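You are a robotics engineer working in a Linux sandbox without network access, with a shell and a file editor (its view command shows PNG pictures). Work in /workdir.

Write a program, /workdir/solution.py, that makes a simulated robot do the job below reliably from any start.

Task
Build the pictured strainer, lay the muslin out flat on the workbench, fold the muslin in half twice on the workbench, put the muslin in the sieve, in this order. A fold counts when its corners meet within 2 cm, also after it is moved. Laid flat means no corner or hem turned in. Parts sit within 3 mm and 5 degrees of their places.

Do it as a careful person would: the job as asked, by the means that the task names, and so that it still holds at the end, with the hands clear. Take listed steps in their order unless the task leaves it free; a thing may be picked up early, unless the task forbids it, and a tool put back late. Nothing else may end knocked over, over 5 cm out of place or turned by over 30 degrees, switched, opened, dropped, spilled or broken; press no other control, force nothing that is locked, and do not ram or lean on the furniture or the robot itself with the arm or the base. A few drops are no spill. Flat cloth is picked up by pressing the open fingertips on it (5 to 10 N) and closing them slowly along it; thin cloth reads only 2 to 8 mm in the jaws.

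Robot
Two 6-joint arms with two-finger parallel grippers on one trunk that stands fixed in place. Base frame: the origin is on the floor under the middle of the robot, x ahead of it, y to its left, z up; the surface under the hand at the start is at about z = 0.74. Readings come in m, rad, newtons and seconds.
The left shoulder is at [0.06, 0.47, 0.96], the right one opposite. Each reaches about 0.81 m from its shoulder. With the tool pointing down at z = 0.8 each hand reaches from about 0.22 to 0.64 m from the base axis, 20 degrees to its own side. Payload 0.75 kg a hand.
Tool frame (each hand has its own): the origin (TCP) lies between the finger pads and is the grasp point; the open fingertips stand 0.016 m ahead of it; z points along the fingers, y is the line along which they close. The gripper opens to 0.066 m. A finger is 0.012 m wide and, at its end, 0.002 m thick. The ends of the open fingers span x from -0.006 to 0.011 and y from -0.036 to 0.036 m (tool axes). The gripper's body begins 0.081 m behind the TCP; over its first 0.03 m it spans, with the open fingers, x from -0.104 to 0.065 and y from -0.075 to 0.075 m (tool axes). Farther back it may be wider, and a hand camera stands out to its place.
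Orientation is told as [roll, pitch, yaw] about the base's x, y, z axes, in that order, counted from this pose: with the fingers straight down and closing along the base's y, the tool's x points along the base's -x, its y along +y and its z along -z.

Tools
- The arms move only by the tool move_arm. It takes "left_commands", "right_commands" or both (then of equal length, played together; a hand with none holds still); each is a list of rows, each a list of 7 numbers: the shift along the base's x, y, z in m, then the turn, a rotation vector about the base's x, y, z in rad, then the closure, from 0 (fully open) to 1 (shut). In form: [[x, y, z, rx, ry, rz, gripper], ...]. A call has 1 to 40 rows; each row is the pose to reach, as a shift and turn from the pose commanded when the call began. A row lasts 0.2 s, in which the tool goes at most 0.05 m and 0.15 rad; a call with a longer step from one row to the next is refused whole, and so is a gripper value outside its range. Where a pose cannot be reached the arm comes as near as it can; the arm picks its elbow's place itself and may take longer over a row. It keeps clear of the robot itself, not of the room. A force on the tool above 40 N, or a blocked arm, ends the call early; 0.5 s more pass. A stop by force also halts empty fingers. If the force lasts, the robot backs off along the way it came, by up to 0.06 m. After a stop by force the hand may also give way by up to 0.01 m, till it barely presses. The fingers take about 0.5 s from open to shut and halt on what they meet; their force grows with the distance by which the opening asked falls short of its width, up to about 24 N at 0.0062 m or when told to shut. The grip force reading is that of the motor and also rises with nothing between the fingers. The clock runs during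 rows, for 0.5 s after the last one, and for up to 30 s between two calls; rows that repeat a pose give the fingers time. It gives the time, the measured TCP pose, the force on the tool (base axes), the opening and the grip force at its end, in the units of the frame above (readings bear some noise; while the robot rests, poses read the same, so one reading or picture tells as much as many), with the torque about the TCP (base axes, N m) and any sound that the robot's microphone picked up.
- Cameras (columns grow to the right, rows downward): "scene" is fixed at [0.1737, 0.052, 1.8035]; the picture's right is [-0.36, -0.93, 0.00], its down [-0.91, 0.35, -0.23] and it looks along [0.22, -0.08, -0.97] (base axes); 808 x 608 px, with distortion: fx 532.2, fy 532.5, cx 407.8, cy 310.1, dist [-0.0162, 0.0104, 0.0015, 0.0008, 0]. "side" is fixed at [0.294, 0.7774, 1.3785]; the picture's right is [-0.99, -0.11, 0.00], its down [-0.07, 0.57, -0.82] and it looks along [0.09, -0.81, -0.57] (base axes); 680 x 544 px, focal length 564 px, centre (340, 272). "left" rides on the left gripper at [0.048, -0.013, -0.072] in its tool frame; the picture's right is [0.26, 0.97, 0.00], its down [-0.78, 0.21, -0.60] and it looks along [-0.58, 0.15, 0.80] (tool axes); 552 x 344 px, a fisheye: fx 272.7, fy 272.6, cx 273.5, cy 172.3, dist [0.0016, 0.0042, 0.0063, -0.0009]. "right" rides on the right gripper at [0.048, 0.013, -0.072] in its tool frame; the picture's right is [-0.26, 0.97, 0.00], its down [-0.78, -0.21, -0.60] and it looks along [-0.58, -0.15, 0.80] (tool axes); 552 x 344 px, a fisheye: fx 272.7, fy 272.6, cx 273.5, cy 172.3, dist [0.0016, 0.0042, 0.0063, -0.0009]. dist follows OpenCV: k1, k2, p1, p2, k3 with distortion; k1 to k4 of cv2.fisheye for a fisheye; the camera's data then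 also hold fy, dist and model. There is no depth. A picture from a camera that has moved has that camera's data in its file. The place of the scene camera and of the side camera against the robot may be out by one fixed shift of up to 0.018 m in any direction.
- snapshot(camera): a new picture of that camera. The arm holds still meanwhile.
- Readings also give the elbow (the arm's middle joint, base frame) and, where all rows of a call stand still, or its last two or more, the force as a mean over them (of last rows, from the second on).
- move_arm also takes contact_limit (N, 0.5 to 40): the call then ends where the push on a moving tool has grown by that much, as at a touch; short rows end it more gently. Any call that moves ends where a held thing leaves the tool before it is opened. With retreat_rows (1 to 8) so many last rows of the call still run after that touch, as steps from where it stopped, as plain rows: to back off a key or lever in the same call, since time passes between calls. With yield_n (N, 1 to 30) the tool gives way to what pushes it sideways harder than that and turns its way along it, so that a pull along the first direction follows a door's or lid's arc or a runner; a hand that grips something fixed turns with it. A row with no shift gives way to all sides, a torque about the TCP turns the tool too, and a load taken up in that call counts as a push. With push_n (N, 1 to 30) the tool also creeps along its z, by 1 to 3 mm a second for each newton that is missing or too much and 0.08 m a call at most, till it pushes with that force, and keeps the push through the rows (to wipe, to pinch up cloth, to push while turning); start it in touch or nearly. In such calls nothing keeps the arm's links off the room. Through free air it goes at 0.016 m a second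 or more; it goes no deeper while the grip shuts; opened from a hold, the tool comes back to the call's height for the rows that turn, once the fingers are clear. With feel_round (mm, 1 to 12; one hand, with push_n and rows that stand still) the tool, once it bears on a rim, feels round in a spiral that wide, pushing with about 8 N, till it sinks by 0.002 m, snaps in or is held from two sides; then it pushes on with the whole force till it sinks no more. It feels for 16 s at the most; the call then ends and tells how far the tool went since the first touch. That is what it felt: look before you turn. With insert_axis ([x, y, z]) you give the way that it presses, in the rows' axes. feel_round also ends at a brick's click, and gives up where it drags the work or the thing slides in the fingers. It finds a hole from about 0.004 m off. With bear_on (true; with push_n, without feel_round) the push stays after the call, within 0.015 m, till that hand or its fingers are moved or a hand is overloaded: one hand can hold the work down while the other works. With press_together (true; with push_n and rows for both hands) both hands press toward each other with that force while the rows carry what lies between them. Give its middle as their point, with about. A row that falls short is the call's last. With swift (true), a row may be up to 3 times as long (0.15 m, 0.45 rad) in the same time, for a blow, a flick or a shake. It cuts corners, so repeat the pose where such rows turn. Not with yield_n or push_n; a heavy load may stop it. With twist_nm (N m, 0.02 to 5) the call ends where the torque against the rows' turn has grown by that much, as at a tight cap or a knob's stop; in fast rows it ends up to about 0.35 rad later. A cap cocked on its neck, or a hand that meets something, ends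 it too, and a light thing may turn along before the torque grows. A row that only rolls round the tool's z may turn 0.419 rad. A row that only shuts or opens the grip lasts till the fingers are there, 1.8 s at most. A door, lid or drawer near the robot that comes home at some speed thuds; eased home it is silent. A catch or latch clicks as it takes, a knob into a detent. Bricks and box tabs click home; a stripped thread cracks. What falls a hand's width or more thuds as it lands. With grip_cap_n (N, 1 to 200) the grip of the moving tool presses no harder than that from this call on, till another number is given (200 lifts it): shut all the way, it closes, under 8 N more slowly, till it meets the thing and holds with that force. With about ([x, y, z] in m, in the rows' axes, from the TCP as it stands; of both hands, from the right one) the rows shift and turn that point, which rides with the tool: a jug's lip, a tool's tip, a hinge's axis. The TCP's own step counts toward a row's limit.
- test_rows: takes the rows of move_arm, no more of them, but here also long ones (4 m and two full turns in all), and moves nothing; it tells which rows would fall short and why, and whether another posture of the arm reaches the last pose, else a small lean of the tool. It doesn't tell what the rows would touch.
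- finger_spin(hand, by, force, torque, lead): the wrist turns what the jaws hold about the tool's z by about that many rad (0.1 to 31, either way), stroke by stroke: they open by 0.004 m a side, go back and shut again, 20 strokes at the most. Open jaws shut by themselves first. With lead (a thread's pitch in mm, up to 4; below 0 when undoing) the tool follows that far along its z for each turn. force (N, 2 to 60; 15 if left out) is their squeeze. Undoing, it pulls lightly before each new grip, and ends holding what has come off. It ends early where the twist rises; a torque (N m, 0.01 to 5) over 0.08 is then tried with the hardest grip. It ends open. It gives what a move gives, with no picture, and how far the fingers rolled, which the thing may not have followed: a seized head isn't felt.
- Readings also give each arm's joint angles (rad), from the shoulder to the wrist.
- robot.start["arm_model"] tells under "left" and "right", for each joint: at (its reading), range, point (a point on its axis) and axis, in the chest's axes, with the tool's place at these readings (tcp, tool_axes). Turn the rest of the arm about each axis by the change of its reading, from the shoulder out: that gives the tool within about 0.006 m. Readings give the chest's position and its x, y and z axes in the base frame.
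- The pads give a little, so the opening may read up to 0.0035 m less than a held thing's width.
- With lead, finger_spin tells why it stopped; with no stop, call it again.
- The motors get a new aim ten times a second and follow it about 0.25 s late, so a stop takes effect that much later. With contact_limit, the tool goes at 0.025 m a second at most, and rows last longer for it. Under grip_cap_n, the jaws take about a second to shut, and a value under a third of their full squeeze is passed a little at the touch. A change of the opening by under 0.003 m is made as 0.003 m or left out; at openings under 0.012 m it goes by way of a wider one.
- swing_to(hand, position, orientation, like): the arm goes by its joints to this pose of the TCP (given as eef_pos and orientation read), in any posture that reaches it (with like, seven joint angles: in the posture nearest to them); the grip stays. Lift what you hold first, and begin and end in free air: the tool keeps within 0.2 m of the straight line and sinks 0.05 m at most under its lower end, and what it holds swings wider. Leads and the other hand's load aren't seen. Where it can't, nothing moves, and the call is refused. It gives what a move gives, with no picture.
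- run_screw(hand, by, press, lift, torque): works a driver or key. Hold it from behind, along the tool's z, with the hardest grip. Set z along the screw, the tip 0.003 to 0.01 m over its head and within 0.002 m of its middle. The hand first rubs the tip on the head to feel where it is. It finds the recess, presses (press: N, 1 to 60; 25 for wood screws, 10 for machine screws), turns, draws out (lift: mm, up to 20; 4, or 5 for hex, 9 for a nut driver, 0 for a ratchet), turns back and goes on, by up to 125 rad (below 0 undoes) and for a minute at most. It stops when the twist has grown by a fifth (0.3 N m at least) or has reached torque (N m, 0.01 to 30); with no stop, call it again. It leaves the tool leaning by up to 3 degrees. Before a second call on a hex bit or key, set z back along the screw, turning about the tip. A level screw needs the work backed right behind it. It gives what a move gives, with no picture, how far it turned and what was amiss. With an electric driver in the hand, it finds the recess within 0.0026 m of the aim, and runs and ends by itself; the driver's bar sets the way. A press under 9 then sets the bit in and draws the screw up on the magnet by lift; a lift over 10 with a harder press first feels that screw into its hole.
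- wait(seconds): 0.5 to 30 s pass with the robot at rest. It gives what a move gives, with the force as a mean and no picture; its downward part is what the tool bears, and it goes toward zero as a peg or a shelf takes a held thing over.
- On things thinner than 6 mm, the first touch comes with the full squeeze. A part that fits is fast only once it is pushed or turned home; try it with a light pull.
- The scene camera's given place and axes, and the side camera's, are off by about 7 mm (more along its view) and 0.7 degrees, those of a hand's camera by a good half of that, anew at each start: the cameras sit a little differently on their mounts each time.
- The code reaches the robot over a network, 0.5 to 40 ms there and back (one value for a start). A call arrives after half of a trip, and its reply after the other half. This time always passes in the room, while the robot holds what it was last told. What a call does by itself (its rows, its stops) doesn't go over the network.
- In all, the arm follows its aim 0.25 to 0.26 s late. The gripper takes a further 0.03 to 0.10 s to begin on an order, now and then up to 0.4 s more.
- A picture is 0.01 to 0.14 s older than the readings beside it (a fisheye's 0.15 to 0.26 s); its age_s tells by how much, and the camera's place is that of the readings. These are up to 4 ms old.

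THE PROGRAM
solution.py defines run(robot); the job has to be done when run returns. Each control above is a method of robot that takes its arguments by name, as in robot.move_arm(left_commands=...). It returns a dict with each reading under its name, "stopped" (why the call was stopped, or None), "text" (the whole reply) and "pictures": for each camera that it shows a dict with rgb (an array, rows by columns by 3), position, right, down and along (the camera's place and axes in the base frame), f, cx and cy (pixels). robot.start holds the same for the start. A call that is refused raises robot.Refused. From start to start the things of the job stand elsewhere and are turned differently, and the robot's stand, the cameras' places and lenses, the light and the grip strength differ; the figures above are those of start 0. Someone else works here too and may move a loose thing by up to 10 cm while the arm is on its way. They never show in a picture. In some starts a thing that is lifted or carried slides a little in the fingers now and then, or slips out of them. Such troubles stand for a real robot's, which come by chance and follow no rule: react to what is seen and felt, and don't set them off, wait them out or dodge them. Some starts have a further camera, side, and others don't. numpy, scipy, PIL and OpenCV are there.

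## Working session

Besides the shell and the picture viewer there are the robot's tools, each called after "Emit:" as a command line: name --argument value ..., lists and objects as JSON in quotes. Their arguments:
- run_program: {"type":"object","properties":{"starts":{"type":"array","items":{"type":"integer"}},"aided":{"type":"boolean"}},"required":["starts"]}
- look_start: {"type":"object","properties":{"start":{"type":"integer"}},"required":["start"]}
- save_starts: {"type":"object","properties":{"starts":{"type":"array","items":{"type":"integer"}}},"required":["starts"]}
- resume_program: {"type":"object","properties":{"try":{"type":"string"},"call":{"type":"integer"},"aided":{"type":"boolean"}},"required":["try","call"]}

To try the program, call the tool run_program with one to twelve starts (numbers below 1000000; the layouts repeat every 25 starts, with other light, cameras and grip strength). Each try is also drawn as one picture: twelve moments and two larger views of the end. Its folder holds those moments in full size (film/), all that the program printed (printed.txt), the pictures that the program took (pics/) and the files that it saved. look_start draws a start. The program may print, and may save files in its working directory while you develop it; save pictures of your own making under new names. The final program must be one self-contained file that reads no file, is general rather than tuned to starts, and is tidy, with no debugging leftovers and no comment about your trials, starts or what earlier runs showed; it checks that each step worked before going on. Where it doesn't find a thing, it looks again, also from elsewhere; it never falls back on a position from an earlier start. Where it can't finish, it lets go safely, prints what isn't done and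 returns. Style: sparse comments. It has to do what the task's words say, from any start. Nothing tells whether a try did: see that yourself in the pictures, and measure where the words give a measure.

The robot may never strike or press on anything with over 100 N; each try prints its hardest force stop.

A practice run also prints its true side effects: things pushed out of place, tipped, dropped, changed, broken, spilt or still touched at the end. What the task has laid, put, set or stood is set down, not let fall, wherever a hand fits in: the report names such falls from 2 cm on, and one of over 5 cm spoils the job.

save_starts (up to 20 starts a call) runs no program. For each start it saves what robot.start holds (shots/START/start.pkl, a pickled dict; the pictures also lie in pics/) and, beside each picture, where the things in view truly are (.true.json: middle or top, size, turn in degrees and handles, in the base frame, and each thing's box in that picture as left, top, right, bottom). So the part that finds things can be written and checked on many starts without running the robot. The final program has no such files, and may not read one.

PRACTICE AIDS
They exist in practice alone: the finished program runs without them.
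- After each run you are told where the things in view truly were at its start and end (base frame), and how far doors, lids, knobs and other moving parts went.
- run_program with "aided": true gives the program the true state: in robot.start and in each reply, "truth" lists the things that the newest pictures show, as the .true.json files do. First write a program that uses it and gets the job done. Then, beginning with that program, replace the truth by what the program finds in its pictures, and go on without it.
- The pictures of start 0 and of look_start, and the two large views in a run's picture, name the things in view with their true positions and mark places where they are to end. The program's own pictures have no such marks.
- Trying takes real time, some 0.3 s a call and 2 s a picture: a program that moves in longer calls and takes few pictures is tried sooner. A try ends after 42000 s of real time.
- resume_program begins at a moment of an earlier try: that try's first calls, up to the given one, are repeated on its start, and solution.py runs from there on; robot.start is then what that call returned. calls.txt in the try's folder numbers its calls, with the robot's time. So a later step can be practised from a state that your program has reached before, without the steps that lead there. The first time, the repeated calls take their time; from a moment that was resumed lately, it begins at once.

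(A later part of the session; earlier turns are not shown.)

View /workdir/v/a.png

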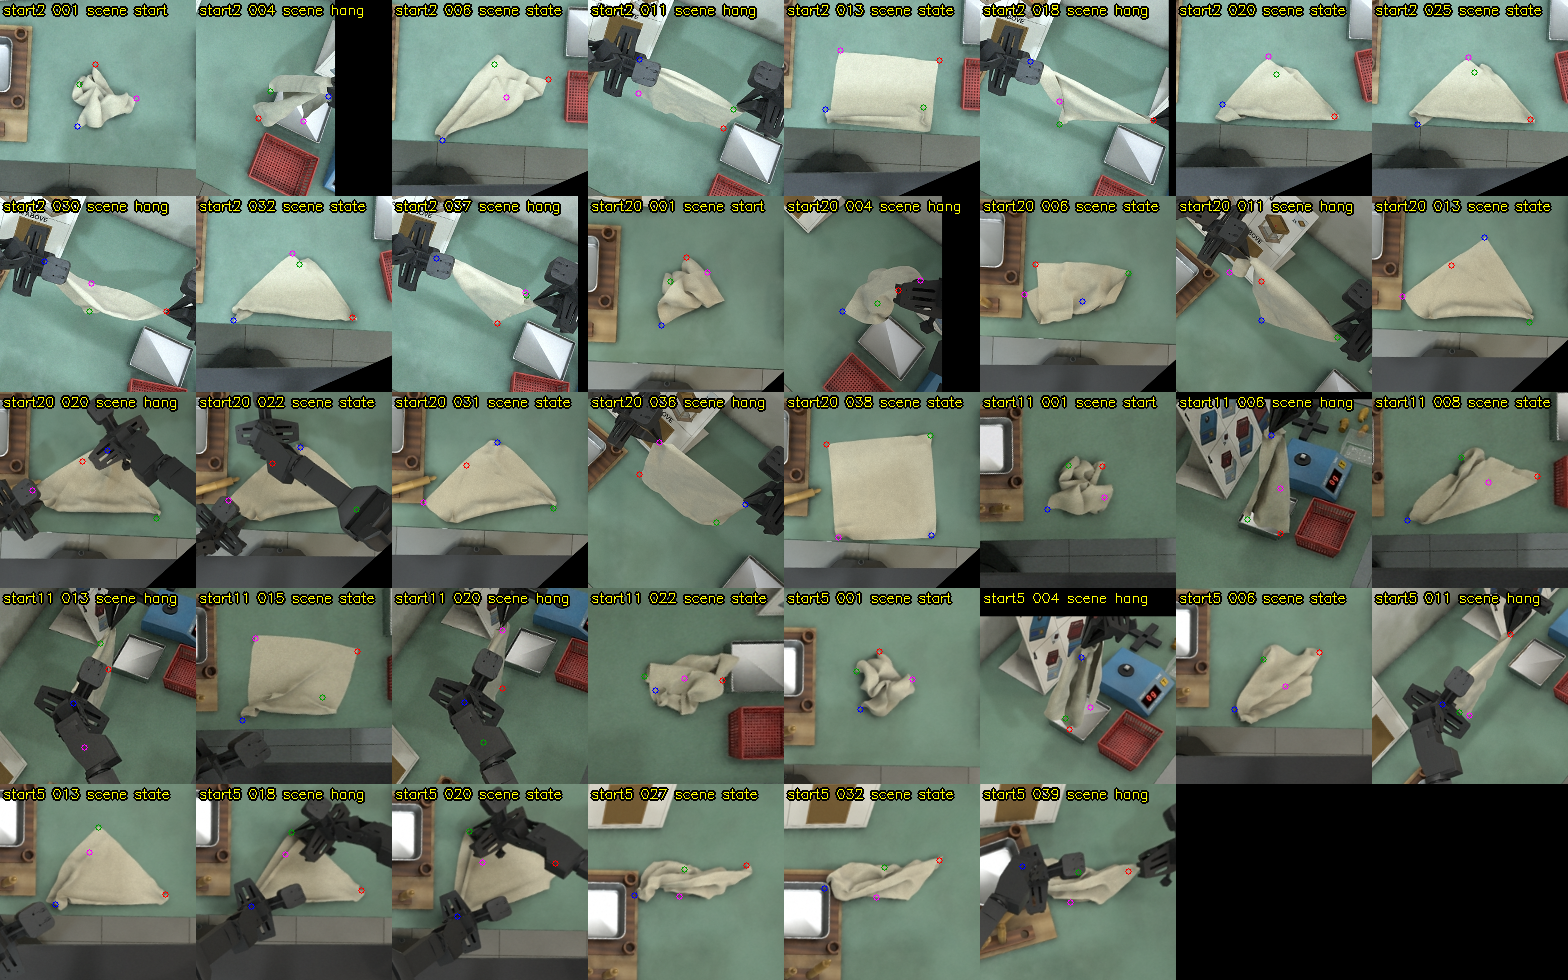

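```bash
cd /workdir; wc -l src/*.py; cat mk.sh lg.sh
```

```text
  263 src/arm.py
   62 src/arm0.py
  159 src/base.py
  213 src/build.py
  124 src/calib.py
   56 src/cloth.py
   69 src/dev.py
  177 src/edges.py
   34 src/exp1.py
   33 src/exp10.py
   24 src/exp2.py
   18 src/exp3.py
   16 src/exp4.py
   13 src/exp5.py
   20 src/exp6.py
    9 src/exp7.py
   67 src/exp8.py
   37 src/exp9.py
  192 src/fold.py
   39 src/job.py
  147 src/parts.py
   87 src/reach.py
 1859 total
#!/bin/bash
cd /workdir; cat src/base.py src/edges.py src/arm.py src/reach.py src/parts.py src/calib.py $(ls src/cloth.py 2>/dev/null) src/job.py $(ls src/build.py src/fold.py 2>/dev/null) "$@" > solution.py; python3 -m py_compile solution.py
#!/bin/bash
python3 - "$@" <<'P'
import sys,re
for f in sys.argv[1:]:
    print('==',f)
    for l in open(f'/workdir/runs/{f}/log.txt'):
        l=re.sub(r'-?\d+\.\d+(e-?\d+)?',lambda m:('%.2f'%float(m[0]) if abs(float(m[0]))<1 else '%.1f'%float(m[0])).rstrip('0').rstrip('.').replace('-0.','-.').replace('0.','.',1 if abs(float(m[0]))<1 else 0),l)
        print(re.sub(r' +',' ',re.sub(r"array|np.float64|[(),']",'',l)).replace('[ ','[').replace(' ]',']').rstrip()[:200])
P
```

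```bash
cd /workdir; cat src/base.py src/arm.py
```

```text
import time

import cv2
import numpy as np
from scipy import ndimage, optimize
from scipy.spatial.transform import Rotation

BENCH = 0.74
TIP = 0.016
GAPE = 0.066
UP = np.array([0.0, 0.0, 1.0])
DOWN = np.diag([-1.0, 1.0, -1.0])


class Failure(Exception):
    pass


def unit(v):
    v = np.asarray(v, float)
    return v / np.maximum(np.linalg.norm(v, axis=-1, keepdims=True), 1e-12)


def norm(v):
    return np.linalg.norm(v, axis=-1)


def rot(v):
    return Rotation.from_rotvec(v).as_matrix()


def rotvec(R):
    return Rotation.from_matrix(R).as_rotvec()


def rotz(a):
    return rot([0.0, 0.0, a])


def wrap(a, period=2 * np.pi):
    return (a + period / 2) % period - period / 2


def heading(v):
    return np.arctan2(v[1], v[0])


def toward(a):
    return np.array([np.cos(a), np.sin(a)])


def at(xy, z):
    xy = np.asarray(xy, float)
    return np.concatenate([xy[..., :2], np.broadcast_to(z, xy.shape[:-1])[..., None]], -1)


def frame(R, p):
    T = np.eye(4)
    T[:3, :3], T[:3, 3] = R, p
    return T


def apply(T, points):
    return np.asarray(points, float) @ T[:3, :3].T + T[:3, 3]


inv = np.linalg.inv


class View:
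    """A picture with its lens and its camera's pose."""

    def __init__(self, data):
        self.rgb = np.ascontiguousarray(data['rgb'])
        self.h, self.w = self.rgb.shape[:2]
        axes = np.array([data['right'], data['down'], data['along']], float).T
        self.pose = frame(Rotation.from_matrix(axes).as_matrix(), data['position'])
        self.f = np.array([data['f'], data.get('fy', data['f'])], float)
        self.c = np.array([data['cx'], data['cy']], float)
        self.fisheye = data.get('model') == 'fisheye'
        self.dist = np.asarray(data.get('dist', np.zeros(5)), float)

    @property
    def eye(self):
        return self.pose[:3, 3]

    def _bend(self, xy):
        k1, k2, p1, p2, k3 = self.dist
        x, y = xy[..., 0], xy[..., 1]
        r2 = np.minimum(x * x + y * y, 2.0)
        g = 1 + r2 * (k1 + r2 * (k2 + r2 * k3))
        return np.stack([x * g + 2 * p1 * x * y + p2 * (r2 + 2 * x * x),
                         y * g + p1 * (r2 + 2 * y * y) + 2 * p2 * x * y], -1)

    def _gain(self, angle):
        a, k = angle * angle, self.dist
        return 1 + a * (k[0] + a * (k[1] + a * (k[2] + a * k[3])))

    def lens(self, q):
        if self.fisheye:
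            r = np.maximum(np.hypot(q[..., 0], q[..., 1]), 1e-9)
            angle = np.minimum(np.arctan2(r, q[..., 2]), 1.6)
            xy = q[..., :2] * (angle * self._gain(angle) / r)[..., None]
        else:
            xy = self._bend(q[..., :2] / np.maximum(q[..., 2:], 1e-3))
        return xy * self.f + self.c

    def project(self, points):
        return self.lens((np.asarray(points, float) - self.eye) @ self.pose[:3, :3])

    def rays(self, pixels):
        seen = (np.asarray(pixels, float) - self.c) / self.f
        if self.fisheye:
            r = np.maximum(norm(seen), 1e-9)
            angle = r
            for _ in range(6):
                angle = r / self._gain(angle)
            q = np.concatenate([seen * (np.sin(angle) / r)[..., None], np.cos(angle)[..., None]], -1)
        else:
            xy = seen
            for _ in range(6):
                xy = xy + seen - self._bend(xy)
            q = unit(at(xy, 1.0))
        return q @ self.pose[:3, :3].T

    def ground(self, pixels, z):
        d = self.rays(pixels)
        return self.eye + d * ((z - self.eye[2]) / np.minimum(d[..., 2], -1e-3))[..., None]

    def inside(self, pixels, margin=2):
        u, v = pixels[..., 0], pixels[..., 1]
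        return (u > margin) & (v > margin) & (u < self.w - 1 - margin) & (v < self.h - 1 - margin)


def sample(image, pixels, border=cv2.BORDER_REPLICATE):
    """Bilinear values of an image at a 2-d array of pixels."""
    pixels = np.asarray(pixels, np.float32)
    return cv2.remap(image, pixels, None, cv2.INTER_LINEAR, borderMode=border)


class Plan:
    """A raster over a level plane; rows run along -x and columns along -y."""

    def __init__(self, low, high, step):
        self.high, self.step = np.asarray(high, float), step
        self.shape = tuple(np.round((self.high - low) / step).astype(int))

    def world(self, cells):
        return self.high - np.asarray(cells, float)[..., ::-1] * self.step

    def cell(self, xy):
        return ((self.high - np.asarray(xy, float)[..., :2]) / self.step)[..., ::-1]

    def grid(self):
        return self.world(np.stack(np.meshgrid(np.arange(self.shape[1]), np.arange(self.shape[0])), -1))

    def draw(self, view, z, image=None):
        image = view.rgb if image is None else image
        return sample(image, view.project(at(self.grid(), z)), cv2.BORDER_CONSTANT)


HAND = 0.2
UPPER, FORE, KINK = np.hypot(0.06, 0.3), 0.3, np.arctan2(0.06, 0.3)
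LOW = np.array([-2.9, -1.7, 0.45, -2.9, -1.7, -2.9])
HIGH = np.array([2.9, 1.19, 2.95, 2.9, 2.1, 2.9])
STICTION = np.array([3.0, 18.0, 7.0, 1.0, 4.0, 3.5]) * 1e-3
STIFFNESS = np.array([60.0, 150.0, 330.0, 30.0, 60.0, 30.0])
PAD = np.array([0.0025, 0.0, 0.0])


def spin(axis, a):
    c, s = np.cos(a), np.sin(a)
    return np.array([[c, 0, s], [0, 1, 0], [-s, 0, c]] if axis == 1 else [[c, -s, 0], [s, c, 0], [0, 0, 1]])


def between(A, B, t):
    return frame(rot(t * rotvec(B[:3, :3] @ A[:3, :3].T)) @ A[:3, :3], A[:3, 3] + t * (B[:3, 3] - A[:3, 3]))


def apart(A, B):
    return norm(B[:3, 3] - A[:3, 3]), norm(rotvec(B[:3, :3] @ A[:3, :3].T))


def shifted(T, d):
    return frame(T[:3, :3], T[:3, 3] + d)


class Arm:
    """One arm's kinematics and state. Poses are those of the pads' middle, with the joints' errors taken out."""

    def __init__(self, name, start):
        self.name, self.side = name, 1 if name == 'left' else -1
        self.shoulder = np.array(start['arm_model'][name]['point'][1]) + start['chest position']
        self.errors = np.zeros(6)
        self.read(start)
        self.aim, self.synced = self.told, False
        self.bias, self.stiction, self.drag = np.array([0, 0.005, 0.002, 0, 0.001, 0]), STICTION.copy(), np.zeros(6)
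        self.grip = float(np.clip(1 - self.width / GAPE, 0, 1))
        self.mount = self.nominal = inv(self.pose) @ View(start['pictures'][name]).pose

    def read(self, reply):
        n, s = self.name, -self.side
        self.told = told = frame(Rotation.from_euler('xyz', reply[n + '_orientation']).as_matrix() @ DOWN, reply[n + '_eef_pos'])
        joints = np.array(reply[n + '_joint angles'])[[0, 1, 3, 4, 5, 6]] * [s, 1, 1, s, 1, s]
        self.q = self.ik(shifted(told, told[:3, :3] @ PAD), joints)
        if np.abs(self.q - joints).max() > 0.02:
            self.q = joints
        self.force = np.array(reply[n + '_force'])
        self.width = reply[n + '_width']

    def chain(self, q):
        """Shoulder, elbow and wrist points, and the tool's pose."""
        R = spin(2, q[0]) @ spin(1, q[1])
        elbow = self.shoulder + R @ [0.06, 0.0, 0.3]
        R = R @ spin(1, q[2])
        wrist = elbow + FORE * R[:, 2]
        R = R @ spin(2, q[3]) @ spin(1, q[4]) @ spin(2, q[5])
        return np.array([self.shoulder, elbow, wrist]), frame(R, wrist + R @ (PAD + [0, 0, HAND]))

    def fk(self, q):
        return self.chain(q)[1]

    def ik(self, T, near=None):
        near = np.zeros(6) if near is None else near
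        w = apply(T, -PAD - [0, 0, HAND]) - self.shoulder
        bend = np.arccos(np.clip((w @ w - UPPER ** 2 - FORE ** 2) / (2 * UPPER * FORE), -1, 1))
        lift = np.arctan2(np.hypot(w[0], w[1]), w[2]) - np.arctan2(FORE * np.sin(bend), UPPER + FORE * np.cos(bend))
        M = (spin(2, heading(w)) @ spin(1, lift + bend)).T @ T[:3, :3]
        pitch, roll = np.arccos(np.clip(M[2, 2], -1, 1)), np.arctan2(M[1, 2], M[0, 2])
        if abs(wrap(roll - near[3])) > np.pi / 2:
            pitch, roll = -pitch, roll + np.pi
        roll = near[3] + wrap(roll - near[3])
        twist = heading(((spin(2, roll) @ spin(1, pitch)).T @ M)[:, 0])
        return np.array([heading(w), lift - KINK, bend + KINK, roll, pitch, near[5] + wrap(twist - near[5])])

    def reaches(self, T, margin=0.0):
        q = self.ik(T) - self.errors
        return bool(np.all(q > LOW + margin) and np.all(q < HIGH - margin) and (q[4] > 0.3 or abs(q[3]) < 0.3))

    @property
    def pose(self):
        return self.fk(self.q + self.errors)

    @property
    def p(self):
        return self.pose[:3, 3]

    @property
    def tip(self):
        return apply(self.pose, [0, 0, TIP])

    def sag(self, q):
        """How far the command must lead the joints against gravity."""
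        joints, T = self.chain(q)
        out = np.hypot(*(np.vstack([joints, T[:3, 3]]) - self.shoulder)[:, :2].T)
        hand = 0.65 * out[2] + 0.35 * out[3]
        return -np.array([0, 0.032 * out[1] + 0.013 * out[2] + 0.04 * hand, 0.006 * out[2] + 0.018 * hand - 0.024 * out[1], 0, 0, 0])

    def strain(self, q, force):
        """How far the command must lead the joints for the hand to push with a force."""
        torque = np.array([(self.fk(q + d) - self.fk(q))[:3, 3] @ force for d in np.eye(6) * 1e-6]) / 1e-6
        return torque / STIFFNESS

    def commands(self, poses, forces=None):
        """What to command so that the hand passes through these poses; also the joints' last goals and directions."""
        q, drag, out = self.q, np.zeros(6), []
        lead = self.ik(shifted(self.aim, self.aim[:3, :3] @ PAD), q) - q - self.sag(q) - self.bias
        lead = np.clip(lead, -self.stiction, self.stiction)
        for k, T in enumerate(poses):
            goal = self.ik(T, q + self.errors) - self.errors
            moving = np.abs(goal - q) > 0.001
            drag, q = np.where(moving, np.sign(goal - q), drag), np.where(moving, goal, q)
            c = q + self.sag(q) + self.bias + np.where(drag == 0, lead, self.stiction * drag)
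            C = self.fk(c if forces is None else c + self.strain(q, forces[k]))
            out.append(shifted(C, -C[:3, :3] @ PAD))
        return out, q, drag

    def learn(self, start, goal, drag):
        """Updates the friction model from where the joints came to rest in free air."""
        miss = np.clip(goal - self.q, -0.6 * STICTION - 0.002, 0.6 * STICTION + 0.002) * (drag != 0)
        turned = (drag * self.drag < 0) * np.where(np.abs(goal - start) < 0.06, 0.45, 0.25)
        self.stiction = np.clip(self.stiction + turned * drag * miss, 0.4 * STICTION, 1.7 * STICTION)
        self.bias = np.clip(self.bias + (0.85 - turned) * miss, -0.01 - STICTION, 0.01 + STICTION)

    def bearing(self, p):
        return heading(np.asarray(p)[:2] - self.shoulder[:2])

    def hold(self, tip, yaw=None, lean=0.0, most=1.3):
        """Pose with the fingertips at a point and the closing line level, leaning out no more than the reach needs."""
        yaw = self.bearing(tip) if yaw is None else yaw
        out = 1.0 if abs(wrap(yaw - self.bearing(tip))) <= np.pi / 2 else -1.0
        for a in np.arange(lean, max(most, lean) + 0.001, 0.03):
            R = spin(2, yaw) @ spin(1, -out * a) @ DOWN
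            T = frame(R, tip - TIP * R[:, 2])
            if self.reaches(T):
                break
        return T

    def body(self, q):
        """Balls that cover the arm and hand: middles and radii."""
        joints, T = self.chain(q)
        t = np.linspace(0, 1, 7)[:, None]
        hand = [[0, 0, 0], [0, 0, -0.05], [0, 0, -0.1], [0, 0, -0.15], [-0.08, 0, -0.1], [0.05, 0, -0.085],
                [0, 0.055, -0.1], [0, -0.055, -0.1]]
        balls = np.vstack([joints[0] + t * (joints[1] - joints[0]), joints[1] + t * (joints[2] - joints[1]), apply(T, hand)])
        return balls, np.array([0.06] * 7 + [0.045] * 7 + [0.02, 0.04, 0.055, 0.05, 0.04, 0.025, 0.03, 0.03])

    def hides(self, eye, points, q=None):
        """Which points the arm hides from an eye."""
        balls, radii = self.body(self.q + self.errors if q is None else q)
        ray = np.asarray(points) - eye
        t = np.clip((balls - eye) @ ray.T / np.sum(ray * ray, -1), 0, 1)
        return np.any(norm(eye + t[..., None] * ray - balls[:, None]) < radii[:, None], 0)


class Rig:
    """Moves the arms and takes pictures."""

    def __init__(self, robot):
        self.robot = robot
        self.left, self.right = self.arms = Arm('left', robot.start), Arm('right', robot.start)
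        self.scene_pose = None

    def other(self, arm):
        return self.left if arm is self.right else self.right

    def take(self, reply):
        for arm in self.arms:
            arm.read(reply)
        return reply

    def play(self, plans, grips=None, forces=None, touch=False, **options):
        """Plays one pose a row for each arm in plans; grips and forces give its closures and pushes by row."""
        grips, forces = grips or {}, forces or {}
        aims = {arm: arm.commands(poses, forces.get(arm)) for arm, poses in plans.items()}
        ways = {arm: [arm.aim, *aims[arm][0]] for arm in plans}
        starts = {arm: arm.q for arm in plans}
        rows = {arm: [] for arm in plans}
        for i in range(len(next(iter(plans.values())))):
            steps = [apart(*way[i:i + 2]) for way in ways.values()]
            n = int(np.ceil(max(max(d / 0.049, w / 0.147, 1e-3) for d, w in steps) / (3 if options.get('swift') else 1)))
            for arm, way in ways.items():
                grip = grips[arm][i] if arm in grips else arm.grip
                rows[arm] += [(between(way[i], way[i + 1], j / n), grip) for j in range(1, n + 1)]
        reply = self.send(rows, options)
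        for arm, (_, goal, drag) in aims.items():
            if not (touch or arm in forces or reply['stopped']):
                arm.learn(starts[arm], goal, drag)
            arm.drag = np.where(drag == 0, arm.drag, drag)
        return reply

    def send(self, rows, options):
        for k in range(0, len(next(iter(rows.values()))), 40):
            part = {arm.name + '_commands': [[*map(float, (T - arm.aim)[:3, 3]), *map(float, rotvec(T[:3, :3] @ arm.aim[:3, :3].T)),
                                              float(grip)] for T, grip in way[k:k + 40]] for arm, way in rows.items()}
            reply = self.take(self.robot.move_arm(**part, **options))
            for arm, way in rows.items():
                arm.aim, arm.grip = way[k:k + 40][-1]
                if reply['stopped']:
                    arm.aim, arm.synced = arm.told, False
            if reply['stopped']:
                break
        return reply

    def swing(self, arm, T):
        """Goes to a pose by an absolute command, so that the commanded pose is known again."""
        aim = arm.commands([T])[0][0]
        q = arm.ik(T) * [-arm.side, 1, 1, -arm.side, 1, -arm.side]
        angles = Rotation.from_matrix(aim[:3, :3] @ DOWN).as_euler('xyz')
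        self.take(self.robot.swing_to(hand=arm.name, position=aim[:3, 3].tolist(), orientation=angles.tolist(),
                                      like=np.insert(q, 2, 0.0).tolist()))
        arm.aim, arm.synced = aim, True

    def press(self, goals, newtons, rows=3):
        """Pushes straight down with hands that bear on something at about these poses."""
        forces = -UP * np.linspace(0, newtons, rows + 1)[1:, None]
        return self.play({arm: [T] * rows for arm, T in goals.items()}, forces={arm: forces for arm in goals})

    def move(self, paths, step=0.04, grip=None, rest=0, **options):
        """Leads each arm in paths through its poses; the arms pass them together and ease into the last."""
        paths = {arm: [arm.pose, *poses] for arm, poses in paths.items()}
        count = len(next(iter(paths.values())))
        spans = [max(max(d / step, w / 0.125, 1e-6) for d, w in (apart(*p[i:i + 2]) for p in paths.values()))
                 for i in range(count - 1)]
        marks = np.r_[0, np.cumsum(spans)]
        ease = [e for e in (0.5, 0.12) if e < 0.7 * marks[-1] and e * step > 0.002]
        top = marks[-1] - (ease[0] if ease else 0)
        times = [*np.linspace(0, top, int(np.ceil(top)) + 1)[1:], *(marks[-1] - np.array([*ease[1:], 0] if ease else []))]
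        times += [marks[-1]] * rest
        index = np.clip(np.searchsorted(marks, times) - 1, 0, count - 2)
        plans = {arm: [between(p[i], p[i + 1], (t - marks[i]) / spans[i]) for i, t in zip(index, times)]
                 for arm, p in paths.items()}
        return self.play(plans, None if grip is None else {arm: [grip] * len(times) for arm in plans}, **options)

    def go(self, arm, *poses, **options):
        return self.move({arm: poses}, **options)

    def settle(self, goals, within=0.001, tries=3):
        """Corrects what is left between the hands and their goals."""
        for _ in range(tries):
            off = {arm: [T] for arm, T in goals.items() if apart(arm.pose, T)[0] > within or apart(arm.pose, T)[1] > 12 * within}
            if not off:
                break
            self.move(off)

    def jaws(self, widths, rows=1, **options):
        """Opens or shuts hands to these widths, evenly over so many rows."""
        ramps = {arm: np.linspace(arm.grip, np.clip(1 - w / GAPE, 0, 1), rows + 1)[1:] for arm, w in widths.items()}
        return self.send({arm: [(arm.aim, g) for g in ramp] for arm, ramp in ramps.items()}, options)

    def wait(self, seconds):
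        return self.take(self.robot.wait(seconds=seconds))

    def look(self, arm=None):
        """A picture from a hand's camera or the scene camera, with the camera's calibrated pose."""
        name = arm.name if arm else 'scene'
        view = View(self.robot.snapshot(camera=name)['pictures'][name])
        if arm:
            view.pose = arm.pose @ arm.mount
        elif self.scene_pose is not None:
            view.pose = self.scene_pose
        return view
```

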